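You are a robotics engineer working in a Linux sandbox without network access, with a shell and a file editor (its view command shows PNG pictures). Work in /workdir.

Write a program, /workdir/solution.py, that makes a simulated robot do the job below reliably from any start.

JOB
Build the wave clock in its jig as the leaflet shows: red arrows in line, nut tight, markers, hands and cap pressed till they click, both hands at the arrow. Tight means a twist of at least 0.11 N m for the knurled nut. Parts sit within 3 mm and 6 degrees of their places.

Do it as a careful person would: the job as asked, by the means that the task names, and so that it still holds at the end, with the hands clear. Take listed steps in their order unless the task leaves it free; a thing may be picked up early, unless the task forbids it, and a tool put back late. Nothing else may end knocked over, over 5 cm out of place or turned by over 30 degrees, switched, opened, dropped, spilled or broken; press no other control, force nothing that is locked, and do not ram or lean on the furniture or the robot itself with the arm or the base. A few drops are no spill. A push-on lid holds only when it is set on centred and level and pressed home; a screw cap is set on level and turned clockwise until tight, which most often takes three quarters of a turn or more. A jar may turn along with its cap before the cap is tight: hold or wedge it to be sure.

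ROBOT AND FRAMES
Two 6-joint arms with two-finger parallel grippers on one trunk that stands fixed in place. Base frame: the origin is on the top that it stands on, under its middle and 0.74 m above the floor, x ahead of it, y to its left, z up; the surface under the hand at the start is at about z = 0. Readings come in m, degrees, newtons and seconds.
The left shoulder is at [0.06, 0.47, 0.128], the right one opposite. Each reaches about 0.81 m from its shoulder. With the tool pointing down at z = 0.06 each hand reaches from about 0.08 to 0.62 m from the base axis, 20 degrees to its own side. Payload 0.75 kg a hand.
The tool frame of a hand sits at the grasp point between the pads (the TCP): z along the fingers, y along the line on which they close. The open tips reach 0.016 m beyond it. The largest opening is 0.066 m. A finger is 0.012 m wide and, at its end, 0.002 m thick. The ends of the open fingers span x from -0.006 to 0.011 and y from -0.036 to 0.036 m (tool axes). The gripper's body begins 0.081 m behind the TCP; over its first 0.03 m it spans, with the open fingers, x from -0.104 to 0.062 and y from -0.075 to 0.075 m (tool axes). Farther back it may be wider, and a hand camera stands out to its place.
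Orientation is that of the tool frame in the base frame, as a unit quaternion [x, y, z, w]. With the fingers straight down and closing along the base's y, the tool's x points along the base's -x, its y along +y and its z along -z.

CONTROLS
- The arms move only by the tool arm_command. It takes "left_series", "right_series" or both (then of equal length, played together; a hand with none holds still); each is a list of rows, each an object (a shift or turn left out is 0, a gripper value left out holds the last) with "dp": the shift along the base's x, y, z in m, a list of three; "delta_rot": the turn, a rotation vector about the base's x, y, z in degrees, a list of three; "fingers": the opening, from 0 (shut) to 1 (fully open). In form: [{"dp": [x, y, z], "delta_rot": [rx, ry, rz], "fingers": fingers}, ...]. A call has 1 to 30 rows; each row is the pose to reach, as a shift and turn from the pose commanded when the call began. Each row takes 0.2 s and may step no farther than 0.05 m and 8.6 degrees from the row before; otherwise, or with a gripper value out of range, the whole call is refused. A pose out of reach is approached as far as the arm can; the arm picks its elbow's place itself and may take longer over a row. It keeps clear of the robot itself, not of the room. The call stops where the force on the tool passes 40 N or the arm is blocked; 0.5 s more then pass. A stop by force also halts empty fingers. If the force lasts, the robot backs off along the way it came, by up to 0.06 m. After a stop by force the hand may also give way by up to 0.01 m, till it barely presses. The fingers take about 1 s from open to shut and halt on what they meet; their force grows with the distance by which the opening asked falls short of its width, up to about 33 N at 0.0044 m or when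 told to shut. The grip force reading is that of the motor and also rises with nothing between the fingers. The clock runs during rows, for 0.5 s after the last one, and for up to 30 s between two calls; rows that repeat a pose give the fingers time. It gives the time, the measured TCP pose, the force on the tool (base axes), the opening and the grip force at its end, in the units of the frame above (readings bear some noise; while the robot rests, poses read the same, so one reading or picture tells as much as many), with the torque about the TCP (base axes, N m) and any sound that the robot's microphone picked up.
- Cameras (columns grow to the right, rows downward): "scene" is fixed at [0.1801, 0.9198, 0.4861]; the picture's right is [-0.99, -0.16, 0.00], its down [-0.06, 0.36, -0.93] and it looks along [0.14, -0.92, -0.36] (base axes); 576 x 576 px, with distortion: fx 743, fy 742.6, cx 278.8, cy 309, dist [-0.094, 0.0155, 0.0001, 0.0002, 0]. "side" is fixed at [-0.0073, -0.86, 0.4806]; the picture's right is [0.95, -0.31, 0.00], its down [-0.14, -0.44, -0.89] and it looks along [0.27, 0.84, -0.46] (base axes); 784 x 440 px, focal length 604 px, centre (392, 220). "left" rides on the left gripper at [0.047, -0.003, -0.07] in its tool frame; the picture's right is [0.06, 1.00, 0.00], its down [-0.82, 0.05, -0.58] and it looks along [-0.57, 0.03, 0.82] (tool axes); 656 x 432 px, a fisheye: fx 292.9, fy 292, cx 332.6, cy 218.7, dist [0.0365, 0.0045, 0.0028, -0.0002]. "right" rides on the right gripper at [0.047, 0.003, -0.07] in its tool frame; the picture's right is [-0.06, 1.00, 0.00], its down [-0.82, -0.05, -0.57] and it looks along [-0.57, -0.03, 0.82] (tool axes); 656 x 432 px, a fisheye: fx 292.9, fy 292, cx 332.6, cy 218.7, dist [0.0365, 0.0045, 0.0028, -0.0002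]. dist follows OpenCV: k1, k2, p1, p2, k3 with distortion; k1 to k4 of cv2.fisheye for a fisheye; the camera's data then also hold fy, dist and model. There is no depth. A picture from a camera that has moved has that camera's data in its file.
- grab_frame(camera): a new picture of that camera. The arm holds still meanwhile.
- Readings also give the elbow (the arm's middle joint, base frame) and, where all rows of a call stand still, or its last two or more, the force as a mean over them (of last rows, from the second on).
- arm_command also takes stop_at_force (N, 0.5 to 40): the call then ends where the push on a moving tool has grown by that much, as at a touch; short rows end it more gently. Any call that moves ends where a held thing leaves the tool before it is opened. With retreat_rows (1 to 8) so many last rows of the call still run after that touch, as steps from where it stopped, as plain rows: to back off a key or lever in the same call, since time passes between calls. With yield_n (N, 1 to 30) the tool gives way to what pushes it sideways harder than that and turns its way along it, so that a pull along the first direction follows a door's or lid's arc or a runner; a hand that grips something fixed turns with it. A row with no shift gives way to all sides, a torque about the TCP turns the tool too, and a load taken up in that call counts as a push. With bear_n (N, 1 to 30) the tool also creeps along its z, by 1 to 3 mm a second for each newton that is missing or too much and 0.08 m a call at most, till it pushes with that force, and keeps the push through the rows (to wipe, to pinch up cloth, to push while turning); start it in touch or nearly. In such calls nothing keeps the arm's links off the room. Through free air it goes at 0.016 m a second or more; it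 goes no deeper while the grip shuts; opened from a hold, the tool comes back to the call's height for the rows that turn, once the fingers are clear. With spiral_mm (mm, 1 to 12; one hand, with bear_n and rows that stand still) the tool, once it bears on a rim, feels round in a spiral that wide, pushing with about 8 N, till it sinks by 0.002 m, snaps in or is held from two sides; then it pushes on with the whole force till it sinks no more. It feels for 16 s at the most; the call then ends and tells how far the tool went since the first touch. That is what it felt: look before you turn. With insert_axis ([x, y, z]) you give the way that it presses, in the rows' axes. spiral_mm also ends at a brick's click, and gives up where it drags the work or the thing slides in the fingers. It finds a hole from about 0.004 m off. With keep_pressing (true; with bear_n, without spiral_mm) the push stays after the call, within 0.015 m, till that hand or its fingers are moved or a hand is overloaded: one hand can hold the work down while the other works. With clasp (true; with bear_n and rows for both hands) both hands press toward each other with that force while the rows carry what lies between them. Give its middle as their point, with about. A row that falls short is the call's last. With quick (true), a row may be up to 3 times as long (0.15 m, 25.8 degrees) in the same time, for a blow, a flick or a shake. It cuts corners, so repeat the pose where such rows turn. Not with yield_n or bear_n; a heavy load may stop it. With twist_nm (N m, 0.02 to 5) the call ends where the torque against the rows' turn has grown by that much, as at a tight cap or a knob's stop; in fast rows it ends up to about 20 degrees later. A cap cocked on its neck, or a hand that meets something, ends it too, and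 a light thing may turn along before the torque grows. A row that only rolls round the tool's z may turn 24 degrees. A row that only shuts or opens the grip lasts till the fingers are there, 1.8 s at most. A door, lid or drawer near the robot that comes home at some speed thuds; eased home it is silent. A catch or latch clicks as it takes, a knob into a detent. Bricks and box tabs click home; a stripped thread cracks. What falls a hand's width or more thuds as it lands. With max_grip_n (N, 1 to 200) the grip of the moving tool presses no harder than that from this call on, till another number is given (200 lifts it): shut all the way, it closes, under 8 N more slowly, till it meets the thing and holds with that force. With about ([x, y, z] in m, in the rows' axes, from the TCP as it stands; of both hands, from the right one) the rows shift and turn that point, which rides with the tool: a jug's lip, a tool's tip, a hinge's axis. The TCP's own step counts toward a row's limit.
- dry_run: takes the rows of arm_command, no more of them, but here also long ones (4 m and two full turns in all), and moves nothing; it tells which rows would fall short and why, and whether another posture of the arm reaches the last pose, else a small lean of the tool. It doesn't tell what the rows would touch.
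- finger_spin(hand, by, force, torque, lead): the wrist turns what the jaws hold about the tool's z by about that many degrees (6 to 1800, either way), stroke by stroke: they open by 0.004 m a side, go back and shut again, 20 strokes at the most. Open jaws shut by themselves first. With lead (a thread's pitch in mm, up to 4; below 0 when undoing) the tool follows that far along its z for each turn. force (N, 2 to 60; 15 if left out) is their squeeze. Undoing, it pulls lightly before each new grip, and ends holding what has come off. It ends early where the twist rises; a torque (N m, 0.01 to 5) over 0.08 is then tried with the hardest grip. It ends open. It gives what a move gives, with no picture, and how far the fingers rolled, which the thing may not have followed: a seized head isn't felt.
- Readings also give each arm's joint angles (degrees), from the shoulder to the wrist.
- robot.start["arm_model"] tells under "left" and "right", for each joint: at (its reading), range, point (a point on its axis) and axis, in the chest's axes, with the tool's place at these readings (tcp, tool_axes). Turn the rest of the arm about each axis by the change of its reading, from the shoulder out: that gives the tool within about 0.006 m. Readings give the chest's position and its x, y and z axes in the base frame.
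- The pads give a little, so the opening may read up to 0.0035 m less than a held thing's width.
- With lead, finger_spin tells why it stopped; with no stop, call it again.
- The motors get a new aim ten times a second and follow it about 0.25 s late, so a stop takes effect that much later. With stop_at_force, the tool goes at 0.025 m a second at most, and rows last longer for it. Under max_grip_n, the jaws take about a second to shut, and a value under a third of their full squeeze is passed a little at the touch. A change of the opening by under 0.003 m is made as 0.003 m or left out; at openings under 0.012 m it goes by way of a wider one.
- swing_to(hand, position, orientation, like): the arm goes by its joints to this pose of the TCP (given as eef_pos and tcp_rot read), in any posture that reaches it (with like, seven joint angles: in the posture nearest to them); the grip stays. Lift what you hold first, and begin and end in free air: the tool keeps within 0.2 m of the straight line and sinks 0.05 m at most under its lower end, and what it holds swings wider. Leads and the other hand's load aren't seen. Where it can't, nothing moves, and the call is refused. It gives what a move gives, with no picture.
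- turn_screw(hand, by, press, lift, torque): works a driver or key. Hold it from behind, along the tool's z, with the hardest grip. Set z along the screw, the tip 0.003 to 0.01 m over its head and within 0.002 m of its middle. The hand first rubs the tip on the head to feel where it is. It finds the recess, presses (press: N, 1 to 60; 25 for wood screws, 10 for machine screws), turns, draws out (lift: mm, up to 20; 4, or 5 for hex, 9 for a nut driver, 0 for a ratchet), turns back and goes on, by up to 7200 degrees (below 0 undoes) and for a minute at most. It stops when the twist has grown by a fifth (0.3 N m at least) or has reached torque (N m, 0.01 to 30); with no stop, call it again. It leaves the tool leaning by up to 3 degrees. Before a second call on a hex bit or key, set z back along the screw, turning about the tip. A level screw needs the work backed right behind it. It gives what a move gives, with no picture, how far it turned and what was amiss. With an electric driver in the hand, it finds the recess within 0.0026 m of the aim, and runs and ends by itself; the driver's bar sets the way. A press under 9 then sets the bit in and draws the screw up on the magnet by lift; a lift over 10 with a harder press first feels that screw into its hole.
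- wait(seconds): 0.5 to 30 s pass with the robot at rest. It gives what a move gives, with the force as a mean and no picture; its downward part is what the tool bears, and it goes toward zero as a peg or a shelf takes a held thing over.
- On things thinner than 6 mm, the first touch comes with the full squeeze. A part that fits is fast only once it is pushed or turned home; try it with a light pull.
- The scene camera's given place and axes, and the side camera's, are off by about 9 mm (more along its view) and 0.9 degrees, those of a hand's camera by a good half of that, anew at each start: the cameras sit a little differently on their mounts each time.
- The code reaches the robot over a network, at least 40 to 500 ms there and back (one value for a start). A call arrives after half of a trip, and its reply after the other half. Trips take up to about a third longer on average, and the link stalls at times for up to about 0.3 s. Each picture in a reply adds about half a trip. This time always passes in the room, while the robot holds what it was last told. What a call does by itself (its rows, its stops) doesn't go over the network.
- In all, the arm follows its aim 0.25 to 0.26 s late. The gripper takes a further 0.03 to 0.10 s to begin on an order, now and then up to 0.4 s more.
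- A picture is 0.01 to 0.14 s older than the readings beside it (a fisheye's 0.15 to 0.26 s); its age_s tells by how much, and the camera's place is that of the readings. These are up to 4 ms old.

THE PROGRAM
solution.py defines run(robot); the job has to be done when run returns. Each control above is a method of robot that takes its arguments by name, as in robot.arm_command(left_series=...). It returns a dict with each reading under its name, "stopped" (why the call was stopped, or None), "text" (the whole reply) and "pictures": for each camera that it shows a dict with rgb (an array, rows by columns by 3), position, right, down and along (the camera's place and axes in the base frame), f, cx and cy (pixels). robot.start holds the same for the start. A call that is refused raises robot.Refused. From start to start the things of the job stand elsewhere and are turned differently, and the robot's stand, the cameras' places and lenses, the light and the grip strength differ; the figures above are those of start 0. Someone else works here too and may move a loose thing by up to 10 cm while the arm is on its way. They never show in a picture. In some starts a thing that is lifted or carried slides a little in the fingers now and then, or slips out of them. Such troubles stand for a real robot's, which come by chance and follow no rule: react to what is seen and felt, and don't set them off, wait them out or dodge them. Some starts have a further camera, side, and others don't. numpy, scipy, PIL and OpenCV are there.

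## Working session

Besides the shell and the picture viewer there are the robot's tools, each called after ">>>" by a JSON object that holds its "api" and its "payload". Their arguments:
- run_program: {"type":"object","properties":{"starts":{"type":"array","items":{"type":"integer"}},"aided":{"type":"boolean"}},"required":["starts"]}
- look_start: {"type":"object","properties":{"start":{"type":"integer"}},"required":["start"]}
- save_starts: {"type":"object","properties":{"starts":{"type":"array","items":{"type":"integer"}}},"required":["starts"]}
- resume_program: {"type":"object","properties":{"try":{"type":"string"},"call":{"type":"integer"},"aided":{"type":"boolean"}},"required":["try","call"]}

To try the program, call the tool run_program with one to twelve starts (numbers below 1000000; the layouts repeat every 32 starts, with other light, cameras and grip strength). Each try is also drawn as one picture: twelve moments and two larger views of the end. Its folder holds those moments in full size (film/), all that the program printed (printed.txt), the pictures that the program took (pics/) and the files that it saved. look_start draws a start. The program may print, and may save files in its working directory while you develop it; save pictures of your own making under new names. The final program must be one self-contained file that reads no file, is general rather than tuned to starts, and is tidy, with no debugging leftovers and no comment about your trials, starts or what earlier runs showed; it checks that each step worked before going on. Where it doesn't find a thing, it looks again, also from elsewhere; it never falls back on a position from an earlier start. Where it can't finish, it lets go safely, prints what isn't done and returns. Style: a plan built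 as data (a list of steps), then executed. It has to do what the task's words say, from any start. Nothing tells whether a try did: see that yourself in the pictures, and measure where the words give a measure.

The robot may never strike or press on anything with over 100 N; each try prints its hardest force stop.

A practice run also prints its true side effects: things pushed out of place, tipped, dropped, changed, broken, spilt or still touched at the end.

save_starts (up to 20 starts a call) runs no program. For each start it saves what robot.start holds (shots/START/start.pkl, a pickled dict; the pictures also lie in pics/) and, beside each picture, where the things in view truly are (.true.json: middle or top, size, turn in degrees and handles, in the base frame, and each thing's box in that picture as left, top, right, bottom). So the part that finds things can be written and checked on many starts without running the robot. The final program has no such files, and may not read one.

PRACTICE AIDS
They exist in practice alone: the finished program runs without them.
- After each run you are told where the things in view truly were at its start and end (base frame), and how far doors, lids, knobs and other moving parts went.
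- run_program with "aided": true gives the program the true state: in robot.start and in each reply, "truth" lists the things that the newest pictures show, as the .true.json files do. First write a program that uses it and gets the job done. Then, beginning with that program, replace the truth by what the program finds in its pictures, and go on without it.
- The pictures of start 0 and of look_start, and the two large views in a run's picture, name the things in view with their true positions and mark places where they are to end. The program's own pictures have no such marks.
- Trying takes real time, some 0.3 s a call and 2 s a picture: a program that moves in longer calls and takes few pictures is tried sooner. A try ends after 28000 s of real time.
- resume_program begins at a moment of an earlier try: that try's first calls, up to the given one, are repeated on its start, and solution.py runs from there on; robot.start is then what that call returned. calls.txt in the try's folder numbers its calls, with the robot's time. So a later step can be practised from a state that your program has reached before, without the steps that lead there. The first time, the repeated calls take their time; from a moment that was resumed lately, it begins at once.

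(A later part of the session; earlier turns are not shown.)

```bash
cd /workdir; cat src/i_stock.py src/j_handling.py
```

```text
# ---------------------------------------------------------------- finding the parts

CELL = 0.002
PLAUSIBLE, SURE = 0.5, 0.66
BENCH_AREA = ((-0.05, 0.7), (-0.6, 0.56))
TRAY_SLOTS = {RUBBER: (-0.09, -0.025, 0), BRASS: (-0.03, -0.025, 0), NUT: (0.03, -0.025, 0), MINUTE: (-0.1, 0.025, 0), HOUR: (0.025, 0.025, 0)}
# Places that the survey looks at, and by which arm; those of the second round only if something is still missing.
SURVEY = [[('right', 0.1, -0.03), ('right', 0.06, -0.2), ('right', 0.2, -0.36), ('right', 0.38, -0.38), ('right', 0.56, -0.3), ('right', 0.4, -0.08), ('left', 0.14, 0.08)],
          [('left', 0.3, 0.05), ('left', 0.44, 0.2), ('left', 0.3, 0.36), ('left', 0.08, 0.2), ('right', 0.25, -0.15), ('right', 0.44, -0.2), ('right', 0.4, -0.5)]]


def likeness(kind, pose, views):
    """How much more of a part's colour the views show inside its outline than around it."""
    scores = []
    for picture, camera in views:
        hulls = [cv2.convexHull(camera.project(pose(solid)).astype(np.float32))[:, 0] for solid in kind.solids[:1 if kind is MOVEMENT else None]]
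        corner = np.vstack(hulls).min(0).round() - 10
        width, height = np.minimum(np.vstack(hulls).max(0) - corner + 10, 700).astype(int)
        inside = np.zeros((height, width), np.uint8)
        for hull in hulls:
            cv2.fillConvexPoly(inside, ((hull - corner) * 16).round().astype(np.int32), 1, cv2.LINE_8, 4)
        away = cv2.distanceTransform(1 - inside, cv2.DIST_L2, 3)
        pixels = np.dstack(np.meshgrid(np.arange(width), np.arange(height))) + corner
        tone, clear = sample(picture.layer(kind.tone), pixels), sample(picture.layer('clear'), pixels) > 0.99
        inner, ring = clear & (inside > 0), clear & (away > 1.2) & (away < 5)
        if inner.sum() > 20 and ring.sum() > 20:
            scores.append(tone[inner].mean() - tone[ring].mean())
    return float(np.mean(scores)) if scores else 0.0


def footprint(kind, yaw):
    """A filter that answers to a part's shape, seen from above, in a map of its colour."""
    solids = kind.solids[:2 if kind in HANDS else 1]
    reach = int(max(norm(solid[:, :2]).max() for solid in solids) / CELL) + 6
    inside = np.zeros((2 * reach + 1,) * 2, np.uint8)
    for solid in solids:
        cv2.fillConvexPoly(inside, cv2.convexHull(((level([0, 0, 0], yaw)(solid)[:, 1::-1] / CELL + reach) * 16).astype(np.int32)), 1, cv2.LINE_8, 4)
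    away = cv2.distanceTransform(1 - inside, cv2.DIST_L2, 3)
    ring = (away > 1.5) & (away < 4)
    return (inside / inside.sum() - ring / ring.sum()).astype(np.float32)


def attitudes_at_rest(kind, yaw):
    """The ways in which a part can lie."""
    if kind is MOVEMENT:
        return [turn(Z * (yaw + k)) for k in (0, 90, 180, 270)]
    if kind in POINTED:
        return [turn(Z * yaw), turn(Z * yaw) @ turn(X * 180) @ turn(Y * -np.degrees(0.0065 / kind.solids[1][:, 0].max()))]
    tilts = {LARGE: (44, 90), SMALL: (53, 90), CAP: (90,), NUT: (90,)}.get(kind, ())
    return [np.eye(3)] + [turn(X * 180)] * bool(kind.peg) + [turn(Z * k) @ turn(Y * tilt) for tilt in tilts for k in range(0, 360 if kind.peg else 180, 45)]


def overlap(a, b):
    return min(solid.distance(second.middle[None])[0] - second.kind.width / 4 for first, second in ((a, b), (b, a)) for solid in first.solids()) < 0


class Stock(Bench):
    """The bench with its loose parts."""

    def loose(self, kind=None):
        return [part for part in self.parts if not part.fitted and kind in (None, part.kind)]

    def missing(self, kind):
        return KIT[kind] - sum(part.kind is kind for part in self.parts) - sum(bool(arm.load) and arm.load.part.kind is kind for arm in self.arms.values())

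    def floor(self, points):
        """The height of the surface, parts aside, under each point."""
        flat = np.reshape(points, (-1, 3)) * [1, 1, 0] + Z * 0.003
        return np.max([(top.distance(flat) < 0) * 2 * top.half[2] for top in self.surfaces()], axis=0).reshape(np.shape(points)[:-1])

    def on_board(self, name, point):
        return bool(Solid(self.places[name], *BOARDS[name]).distance(point[None] * [1, 1, 0] + Z * 0.003)[0] < 0)

    def best_views(self, pictures, point, count=3):
        """The nearest views of a point that differ in direction."""
        chosen = []
        for picture, camera in sorted(map(self.view, pictures), key=lambda view: norm(view[1].p - point)):
            around = camera.project(point + 0.008 * heading(np.arange(0, 360, 90.0)))
            sight = unit(camera.p - point)
            if sample(picture.layer('clear'), around).min() > 0.99 and sight[2] > 0.45 and all(angle_between(sight, c.p - point) > 10 for _, c in chosen):
                chosen.append((picture, camera))
        return chosen[:count]

    def examine(self, kind, place, yaw, pictures, known=None):
        """How well, from 0 to 1, a part of this kind explains the pictures of a place, and in what pose; no pose if they do not show the place."""
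        def tried(start, favour):
            fit = fit_part(kind, start, (4, 4, 0.15, 0.3, 0.3, 15 if kind in POINTED or 10 < start.tilt < 170 else 0.01), views, 0.005)
            return (fit.support + likeness(kind, fit.pose, views)) / 2 + favour + 0.03 * (start.tilt < 10), fit.pose

        place = np.array([*place[:2], self.floor(place)])
        views = self.best_views(pictures, place + Z * 0.008)
        if not views:
            return 0.0, None
        holes = list(self.places['rack'](RACK_HOLES)) + [self.places['dial'](dial_hole(hour)) for hour in HOURS if 'dial' in self.places]
        likely = [Pose(hole) for hole in holes if kind.peg and norm((hole - place)[:2]) < 0.006]
        likely += [level([*place[:2], BAR_TOP], yaw)] * (not kind.peg and self.on_board('tray', place))
        results = [tried(start, 0.1 * bool(kind.peg)) for start in likely] + ([tried(known, 0)] if known else [])
        if max((score for score, _ in results), default=0) < 0.8:
            starts = [kind.resting(place, R) for R in attitudes_at_rest(kind, yaw)]
            results += [tried(start, 0) for start in starts[:2] + sorted(starts[2:], key=lambda start: -likeness(kind, start, views))[:5]]
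        return max(results, key=lambda result: result[0])

    def tone_maps(self, pictures, cells):
        """For each colour, the share of the pictures that show it just above each cell."""
        cells = cells + Z * (self.floor(cells) + 0.006)[..., None]
        count = np.zeros(cells.shape[:2], np.float32)
        totals = {tone: count.copy() for tone in {'bench'} | {kind.tone for kind in KIT}}
        for picture, camera in map(self.view, pictures):
            pixels, sight = camera.project(cells), camera.p - cells
            weight = sample(picture.layer('clear'), pixels) * (sight[..., 2] > 0.55 * norm(sight)) * (norm(sight) < 0.45)
            count += weight
            for tone, total in totals.items():
                total += weight * sample(picture.layer(tone), pixels)
        return {tone: total / np.maximum(count, 1) for tone, total in totals.items()}

    def open_ground(self, cells, bench):
        """Which cells are on the table, but neither under the robot, the leaflet or a known part, nor on a red arrow."""
        flat, floor, table = cells.reshape(-1, 3), self.floor(cells).ravel(), np.zeros(bench.shape, np.uint8)
        ground = np.argwhere((bench > 0.5) | (floor.reshape(bench.shape) > 0))[:, ::-1].astype(np.int32)
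        if len(ground):
            cv2.fillConvexPoly(table, cv2.convexHull(ground), 1)
        arrows = [pillar(self.places[name](X * radius) * [1, 1, 0], 0.01, 1) for name, radius in (('jig', 0.13), ('dial', 0.07)) if name in self.places]
        free = np.min([solid.distance(flat) for solid in [TRUNK_FOOT] + PEDESTALS + arrows], axis=0) > 0.008
        if 'leaflet' in self.places:
            x, y, _ = self.places['leaflet'].inverse()(flat).T
            free &= (x < -0.005) | (np.abs(y) > LEAFLET_LENGTH / 2 + 0.02)
        for solid in (solid for part in self.parts for solid in part.solids()):
            near = norm(flat[:, :2] - solid.foot.p[:2]) < 2 * norm(solid.half) + 0.01
            free[near] &= np.min([solid.distance(flat[near] + Z * (floor[near, None] + z)) for z in (0.002, 0.009)], axis=0) > 0.003
        return free.reshape(bench.shape) & ndimage.binary_erosion(table, iterations=8)

    def candidates(self, kind, cells, tones, allowed):
        """Places, each with a yaw, at which a part of this kind may be: its slot in the tray, then where its colour and shape show best."""
        if kind in TRAY_SLOTS:
            slot = self.places['tray'] @ level(TRAY_SLOTS[kind])
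            if np.any(allowed & (norm(cells - slot.p) < CELL)):
                yield slot.p, slot.yaw
        yaws = range(0, 90, 10) if kind is MOVEMENT else range(0, 360, 6) if kind in POINTED else [0]
        answers = np.array([cv2.filter2D(tones, -1, footprint(kind, yaw), borderType=cv2.BORDER_REPLICATE) for yaw in yaws])
        peaks = answers.max(0) * allowed
        while peaks.max() > 0.22:
            at = np.unravel_index(peaks.argmax(), peaks.shape)
            peaks *= norm(cells - cells[at]) > 0.9 * kind.width
            yield cells[at], yaws[answers[:, at[0], at[1]].argmax()]

    def enter(self, part):
        if self.missing(part.kind) and not any(overlap(part, other) for other in self.parts):
            self.parts.append(part)

    def take_stock(self, pictures, centre=(0.3, 0.0), radius=0.7):
        """Brings the list of loose parts within a radius of a centre up to date with the pictures."""
        for part in self.loose():
            if norm(part.middle[:2] - centre[:2]) < radius:
                score, pose = self.examine(part.kind, part.middle, part.pose.yaw, pictures, part.pose)
                part.pose = pose or part.pose
                if pose and score < PLAUSIBLE:
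                    self.parts.remove(part)
        xs, ys = (np.arange(max(c - radius - 0.03, low), min(c + radius + 0.03, high), CELL) for c, (low, high) in zip(centre, BENCH_AREA))
        cells = np.stack(np.meshgrid(xs, ys, [0], indexing='ij'), -1)[:, :, 0]
        maps, doubtful = self.tone_maps(pictures, cells), []
        for kind in filter(self.missing, KIT):
            allowed = self.open_ground(cells, maps['bench']) & (norm(cells[..., :2] - centre[:2]) < radius)
            for place, yaw in itertools.islice(self.candidates(kind, cells, maps[kind.tone], allowed), self.missing(kind) + 7):
                score, pose = self.examine(kind, place, yaw, pictures)
                if score > SURE:
                    self.enter(Part(kind, pose))
                elif score > PLAUSIBLE:
                    doubtful.append((score, Part(kind, pose)))
                if not self.missing(kind):
                    break
        for _, part in sorted(doubtful, key=lambda pair: -pair[0]):
            self.enter(part)
        for picture in pictures:
            picture.forget()

    def survey(self, kinds, pictures=()):
        """Looks over the bench until all parts of these kinds are known."""
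        for places in SURVEY:
            pictures = [*pictures, *(picture for side, x, y in places for picture in self.looks(self.arms[side], np.array([x, y, 0]), 0.28, 2, WIDE_VIEWS))]
            self.take_stock(pictures)
            if not any(map(self.missing, kinds)):
                return


# ---------------------------------------------------------------- taking and carrying parts

DEPTHS = (0.006, 0.0045, 0.0035, 0.0025, 0.0015, 0.0005, -0.0005)
# The room that a hand should keep at its sides and below it: what is wished for first, what just suffices last.
MARGINS = ((0.003, 0.0009), (0.0007, 0.0009), (0.0007, -0.0001))
SPINS = [level([0, 0, 0], yaw) for yaw in range(0, 360, 15)]


def hold(kind, pitch, depth, yaw=0.0):
    """A part's pose in the tool's frame when the fingertips reach depth beyond its middle."""
    R = attitude(yaw, pitch)
    return Pose(Z * kind.height / 2 - R @ [PAD_MIDDLE, 0, TIP - depth], R).inverse()


def grip_yaws(kind, final):
    """From which sides a part may be gripped. A clock hand's blade is kept off the fingers, and for fitting also in the camera's view."""
    if kind in HANDS:
        return (0, *range(135, 226, 15)) + (() if final else (-45, -30, -15, 15, 30, 45))
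    return (0, 90, 180, 270) if kind is MOVEMENT else (0,)


def spun(kind, pose):
    """The poses that are all the same to a part."""
    return [pose] if kind in POINTED else [pose @ spin for spin in SPINS]


def opening_for(kind):
    return min(FULL_OPENING, kind.width + 0.013)


def strain(arm, tool, most_lean=46.0):
    """How awkward a pose near a surface is for an arm; infinite if it will not do."""
    lean = np.degrees(np.arccos(np.clip(-tool.R[2, 2], -1, 1)))
    q = arm.joints(tool) if lean < most_lean and abs(tool.R[2, 1]) < 0.12 else None
    if not in_range(q) or q[2] < 42:
        return np.inf
    return (lean / 20) ** 2 + (max(0, 68 - q[2]) / 14) ** 2 + (q[3] / 60) ** 2 + (max(0, 40 - abs(q[4])) / 12) ** 2 + (q[5] / 100) ** 2


@dataclass
class Load:
    """What a hand holds: the part, its pose in the tool's frame, its goal in the frame of the place named base, and the tool's pose when it took it."""
    part: Part
    held: Pose
    base: str
    goal: Pose
    final: bool = True
    origin: Pose = None

    def points(self):
        return self.held(np.vstack([solid[::len(solid) // 16 + 1] for solid in self.part.kind.solids]))


class Handler(Stock):
    """Takes parts from wherever they lie and brings them to where they are wanted."""

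    def fits_in(self, tool, opening, solids, aside, below):
        """Whether the hand keeps these margins from the solids."""
        points = hand_points(opening)
        return gap(solids, tool.shifted(Z * aside)(points), 0.04 * (TIP - points[:, 2])) > aside + below

    def deepest_grips(self, arm, ranked, grip, solids, aside, below):
        """For each depth of grip, the least awkward of the ranked poses of a part at which the hand fits in, open and shut."""
        kind, best = grip.args[0], {}
        depths = [depth for depth in DEPTHS[::-1] if depth + kind.height / 2 > 0.0009]
        for cost, pose in ranked:
            if self.headroom(arm, pose @ grip(0.003).inverse()) < 0.012:
                continue
            for depth in (depth for depth in depths if depth not in best):
                tool = pose @ grip(depth).inverse()
                if not self.fits_in(tool, opening_for(kind), solids, aside, below) or not self.fits_in(tool, kind.width - 0.002, solids, 0.0007, below):
                    break
                best[depth] = cost, pose
            if len(best) == len(depths) or (best and cost > min(best.values(), key=lambda pair: pair[0])[0] + 1.5):
                break
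        return best

    def plan_move(self, part, base, goals, final=True, taken_as=None):
        """The arm, its pose at the part and the load with which a loose part is best taken to one of the goals; None if there is no way."""
        kind, place = part.kind, self.places[base]
        solids, options = self.solids([part]) + part.solids()[1:], []
        for arm, pitch, yaw in itertools.product(self.arms.values(), range(-180, 180, 5), grip_yaws(kind, final)):
            tool, ends = hold(kind, pitch, 0.003, yaw).inverse(), []
            for poses, most_lean in ((spun(kind, taken_as or part.pose), 57), ((place @ goal for goal in goals), 31 if final else 57)):
                costs = ((strain(arm, pose @ tool, most_lean), pose) for pose in poses)
                ends.append(sorted((pair for pair in costs if pair[0] < np.inf), key=lambda pair: pair[0]))
                if not ends[-1]:
                    break
            else:
                options.append((ends[0][0][0] + ends[1][0][0], arm, partial(hold, kind, pitch, yaw=yaw), ends))
        options.sort(key=lambda option: option[0])
        for margins in MARGINS:
            best = (np.inf, None)
            for bound, arm, grip, (sources, targets) in options:
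                if bound >= best[0] or (best[1] and bound > options[0][0] + 4):
                    break
                takes = self.deepest_grips(arm, sources, grip, solids, *margins)
                for depth, (cost, goal) in (self.deepest_grips(arm, targets, grip, solids, *margins) if takes else {}).items():
                    cost += takes[depth][0] + (DEPTHS[0] - depth) / 0.0012 if depth in takes else np.inf
                    if cost < best[0]:
                        best = cost, (arm, takes[depth][1] @ grip(depth).inverse(), Load(part, grip(depth), base, place.inverse() @ goal, final))
            if best[1]:
                return best[1]
        return None

    def nearest_arm(self, point):
        return min(self.arms.values(), key=lambda arm: norm(point - SHOULDER[arm.side]) - 0.1 * (arm is self.right))

    def close_views(self, point, distance=0.15, arm=None):
        return list(self.looks(arm or self.nearest_arm(point), point, distance, 2, CLOSE_VIEWS, 20))

    def inspect(self, part):
        """Looks closely at a loose part and at what lies round it; tells whether it is still there, and searches nearby if not."""
        middle = part.middle
        pictures = self.close_views(middle, 0.19 if part.kind in POINTED else 0.15)
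        for name in BOARDS:
            if self.on_board(name, middle) and not self.refit(name, pictures):
                self.find_again(name)
        self.take_stock(pictures, middle, 0.055)
        if self.missing(part.kind):
            self.take_stock(list(self.looks(self.nearest_arm(middle), middle, 0.27, 4, WIDE_VIEWS, 8)), middle, 0.14)
        return part in self.parts

    def locate(self, kind, near):
        """A loose part of this kind, freshly inspected; the bench is searched if none is known."""
        for _ in range(KIT[kind] + 2):
            if not self.loose(kind):
                self.survey([kind])
            if not self.loose(kind):
                break
            part = min(self.loose(kind), key=lambda part: norm(part.middle - near))
            if self.inspect(part):
                return part
        raise Setback(f'no {kind.name} was found')

    def refit(self, name, pictures):
        """Brings a landmark's place up to date with pictures; tells whether they show it."""
        old, shape = self.places[name], SHAPES[name]
        if name == 'dial':
            taken = {hour: part for hour in HOURS for part in self.parts if norm(old(dial_hole(hour)) - part.pose.p) < 0.012}
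            marked = [hour for hour, part in taken.items() if part.fitted and part.kind is SMALL]
            shape = partial(shape, hours=[hour for hour in HOURS if hour not in taken], centre=False, marked=marked)
        best = None
        for yaw in (0, 3, -3, 6, -6, 9, -9):
            fit = fit_shape(shape, old.turned(Z * yaw), (2, 2, 0.3, 0.1, 0.1, 1.5), list(map(self.view, pictures)))
            if best is None or fit.support > best.support + 0.15:
                best = fit
            if best.support > 0.6:
                break
        if best.support < 0.4 or best.count < 25:
            return False
        self.shift(name, level([*best.pose.p[:2], old.p[2]], best.pose.yaw))
        return True

    def find_again(self, name):
        """Searches for a landmark that has been moved."""
        self.shift(name, self.find_landmark(name)[0])
        self.refit(name, self.close_views(self.places[name].p, 0.2))

    def shift(self, name, pose):
        """Puts a landmark, and what it carries, at a new pose."""
        change, self.places[name] = pose @ self.places[name].inverse(), pose
        if name == self.clock_base:
            for part in self.parts:
                part.pose = change @ part.pose if part.fitted else part.pose

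    def take(self, arm, tool, load):
        """Picks up a part with the tool at the given pose, as corrected by a last look."""
        part, kind = load.part, load.part.kind
        self.travel(arm, tool.shifted(Z * 0.02), opening=opening_for(kind), rest=STILL)
        swivel = 2 if kind in POINTED or 10 < part.pose.tilt < 170 else 0.01
        starts = [part.pose.shifted(by) for by in (0 * X, *0.003 * heading(np.arange(0, 360, 90.0)))]
        views = [self.view(arm.look())]
        fit = best_fit(kind, starts, (2, 2, 0.01, 0.01, 0.01, swivel), views, 0.003)
        if fit.support > 0.45:
            tool, part.pose = fit.pose @ part.pose.inverse() @ tool, fit.pose
        elif likeness(kind, part.pose, views) < 0.25:
            raise Setback(f'the {kind.name} is no longer where it was seen')
        arm.settle(tool.shifted(Z * 0.02), 0.001, 0.002)
        arm.go(tool, step=0.007)
        arm.settle(tool, 0.001, 0.0008, 3)
        if (tool(PINCH) - part.pose.p)[2] > max(0, kind.height - 0.0025):
            arm.go(tool.shifted(-Z * 0.001), free=False)
        arm.fingers(0, 6, max_grip_n=6 if kind is RUBBER else 200)
        if not -0.004 < arm.width - kind.width < (0.002 if load.final else 0.006):
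            self.let_go(arm)
            raise Setback(f'the {kind.name} was not gripped')
        load.held.p += (arm.pose.inverse() @ tool @ load.held).p * [1, 0, 1] - load.held.p * [1, 0, 1]
        self.parts.remove(part)
        arm.load, load.origin = load, tool
        arm.go(tool.shifted(Z * 0.02), step=0.008)

    def let_go(self, arm, rise=0.025):
        """Opens the fingers, a little at first, and lifts them clear."""
        width = arm.load.part.kind.width if arm.load else arm.width
        arm.fingers(min(FULL_OPENING, width + 0.003), 2)
        arm.fingers(min(FULL_OPENING, width + 0.011), 2)
        arm.load = None
        arm.go(arm.pose.shifted(Z * rise), step=0.009, free=False)

    def check_grip(self, arm):
        kind = arm.load.part.kind
        if arm.width < kind.width - 0.005:
            arm.load = None
            raise Setback(f'the {kind.name} has slipped out of the fingers')

    def measure_load(self, arm, picture):
        """Finds how the part sits between the fingers; it may have slid or turned. Tells whether the picture shows it."""
        load, kind = arm.load, arm.load.part.kind
        self.check_grip(arm)
        up = unit(load.held.R[:, 2] * [1, 0, 1])
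        frame = Pose(load.held.p, np.column_stack([np.cross(Y, up), Y, up]))
        views = [(picture, self.cal.camera(picture).at(frame.inverse() @ self.cal.mount(arm.side)))]
        start, down = frame.inverse() @ load.held, -(arm.pose.R @ frame.R)[2]
        sigma = (0.4, 0.3, 4, 0.3, 0.4 if kind is MOVEMENT else 1.5, 5 if kind in HANDS else 0.3)
        starts = [start.shifted(down * slide).turned(Z * yaw) for slide in (0, 0.0035, 0.007, -0.0035, -0.007) for yaw in ((0, 5, -5, 10, -10) if kind in HANDS else (0,))]
        fit = best_fit(kind, starts, sigma, views, 0.003)
        if fit.support > 0.4:
            load.held = frame @ fit.pose
        return fit.support > 0.4

    def aim(self, arm):
        """The tool pose that puts the load at its goal."""
        return self.places[arm.load.base] @ arm.load.goal @ arm.load.held.inverse()

    def deliver(self, arm, above):
        """Brings the load over its goal, where both are measured once more; gives the tool pose that puts it there."""
        self.travel(arm, self.aim(arm).shifted(Z * above), rest=STILL)
        picture = arm.look()
        self.measure_load(arm, picture)
        if arm.load.base in SHAPES:
            self.refit(arm.load.base, [picture])
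        return self.aim(arm)

    def set_down(self, arm):
        """Leaves the load at its goal as a loose part."""
        part, tool = arm.load.part, self.deliver(arm, 0.02)
        arm.settle(tool.shifted(Z * 0.007), 0.0007 if arm.load.base == 'rack' else 0.003, 0.0015)
        arm.go(tool, step=0.003, free=False)
        if arm.pose.p[2] - tool.p[2] > 0.001:
            arm.go(tool.shifted(-Z * 0.001), free=False)
        part.pose = self.places[arm.load.base] @ arm.load.goal
        self.let_go(arm)
        self.parts.append(part)

    def free_spots(self, without):
        """Bare places on the table that both arms reach."""
        spots = np.array([[x, y, 0] for x in np.arange(0.04, 0.46, 0.015) for y in np.arange(-0.24, 0.25, 0.015)])
        solids = self.solids([without])[1:] + self.tall_solids() + [pillar(self.places['jig'].p, 2 * DIAL_RADIUS + 0.02, 0.06), pillar([0, 0, 0], 0.17, 1)]
        room = np.min([solid.distance(spots + Z * 0.004) for solid in solids], axis=0)
        merit = 4 * np.minimum(room, 0.045) - np.maximum(0.55, np.max([norm((spots - SHOULDER[side])[:, :2]) for side in SIDES], axis=0))
        for _ in range(3):
            spot = spots[merit.argmax()]
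            merit[norm(spots - spot) < 0.04] = -9
            yield spot

    def staging_goals(self, part):
        """Where a part can be put so that it is easier to fit, best first: upright in the rack or on the table, else less tipped than it is."""
        kind, rack, tilt = part.kind, self.places['rack'], part.pose.tilt
        if kind is SMALL and (tilt > 10 or norm((part.middle - self.places['jig'].p)[:2]) < JIG_RADIUS + 0.04):
            room = {tuple(hole): min(0.06, *(norm(other.middle - rack(hole)) for other in self.parts)) for hole in RACK_HOLES}
            yield 'rack', [Pose(hole + Z * 0.0015) @ spin for hole in sorted(room, key=room.get)[-4:] if room[hole] > 0.02 for spin in SPINS]
        spots = list(self.free_spots(part))
        for wanted in {LARGE: (0, 44, 90, 108), SMALL: (0, 90, 108)}.get(kind, (0,)):
            for spot in spots if wanted < tilt + 10 else ():
                yield 'table', [kind.resting(spot + Z * 0.0003, spin.R @ turn(Y * wanted * sign)) for spin in SPINS for sign in {1, -1 if wanted else 1}]

    def restage(self, part):
        """Puts a part where it is easier to fit. One that cannot be taken across its axis is at least moved, taken like a ball."""
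        ways = [(base, goals, None) for base, goals in self.staging_goals(part)]
        if part.pose.tilt > 10 and part.kind not in POINTED:
            ball = level(part.middle - Z * part.kind.height / 2)
            lift = ball.p[2] - self.floor(ball.p) + 0.001
            ways += [('table', spun(part.kind, level(spot + Z * lift)), ball) for spot in self.free_spots(part)]
        for base, goals, taken_as in ways:
            move = self.plan_move(part, base, goals, False, taken_as)
            if move:
                self.take(*move)
                return self.set_down(move[0])
        raise Setback(f'the {part.kind.name} lies where no hand can take it')

    def fetch(self, kind, base, goal):
        """The arm that holds a part of this kind such that it can be brought to the goal."""
        for arm in self.arms.values():
            if arm.load and arm.load.final:
                return arm
            if arm.load:
                self.set_down(arm)
        part = self.locate(kind, self.places[base](goal.p))
        for _ in range(4):
            move = self.plan_move(part, base, spun(kind, goal))
            if move:
                self.take(*move)
                return move[0]
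            self.restage(part)
            part = self.locate(kind, part.middle)
        raise Setback(f'no hand can bring the {kind.name} to its place')

    def tips_on(self, point, opening, without=()):
        """The arm and the tool pose with which the fingertips best rest on a point from above."""
        solids, options = self.solids(without), []
        for arm, pitch, yaw in itertools.product(self.arms.values(), range(0, 31, 6), range(0, 360, 15)):
            R = attitude(yaw, pitch)
            tool = Pose(point - R @ [0.0086 if pitch else 0.0036, 0, TIP], R)
            options.append((strain(arm, tool) + norm(arm.pose.p - tool.p) * 10 + norm(turn_of(arm.pose.R @ R.T)) / 40, arm, tool))
        for cost, arm, tool in sorted(options, key=lambda option: option[0]):
            if cost < np.inf and self.fits_in(tool.shifted(Z * 0.002), opening, solids, 0, 0.0009) and self.headroom(arm, tool) > 0.012:
                return arm, tool
        raise Setback(f'no hand can press on {point.round(3)}')

    def bear(self, arm, tool, at, forces, lowest=0.0):
        """Pushes down with one force after the other, until something snaps home or the tool has sunk to the lowest height."""
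        clicks = sum(self.clicks)
        for force in forces:
            arm.push(tool, force * np.array([0.5, 0.7, 0.85, 1, 1, 1]), at)
            if sum(self.clicks) > clicks or arm.cut_short or arm.pose.p[2] < lowest:
                return

    @contextmanager
    def touching(self, point, opening, above=0.012, without=()):
        """Sets the fingertips on a point, and afterwards lifts them off; gives the arm, its tool's pose and the point in the tool's frame."""
        arm, tool = self.tips_on(point, opening, without)
        over, at = tool.shifted(Z * above), tool.inverse()(point)
        if norm(arm.pose.p - over.p) < 0.03 and norm(turn_of(arm.pose.R @ over.R.T)) < 10:
            arm.go(over, step=0.015)
        else:
            self.travel(arm, over)
        arm.fingers(opening, 4, max_grip_n=200)
        arm.settle(over, 0.001, 0.003)
        arm.go(tool.shifted(Z * 0.001), step=0.006, free=False)
        yield arm, tool, at
        here = Pose([*arm.pose.p[:2], tool.p[2]], tool.R)
        arm.push(here, (4, 0), at)
        arm.go(here.shifted(Z * above), step=0.01, free=False)

    def press(self, point, opening, forces, above=0.012, without=()):
        """Presses down on a point with the fingertips; gives how much higher they came to rest."""
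        with self.touching(point, opening, above, without) as (arm, tool, at):
            self.bear(arm, tool, at, forces)
            return arm.pose.p[2] - tool.p[2]
```

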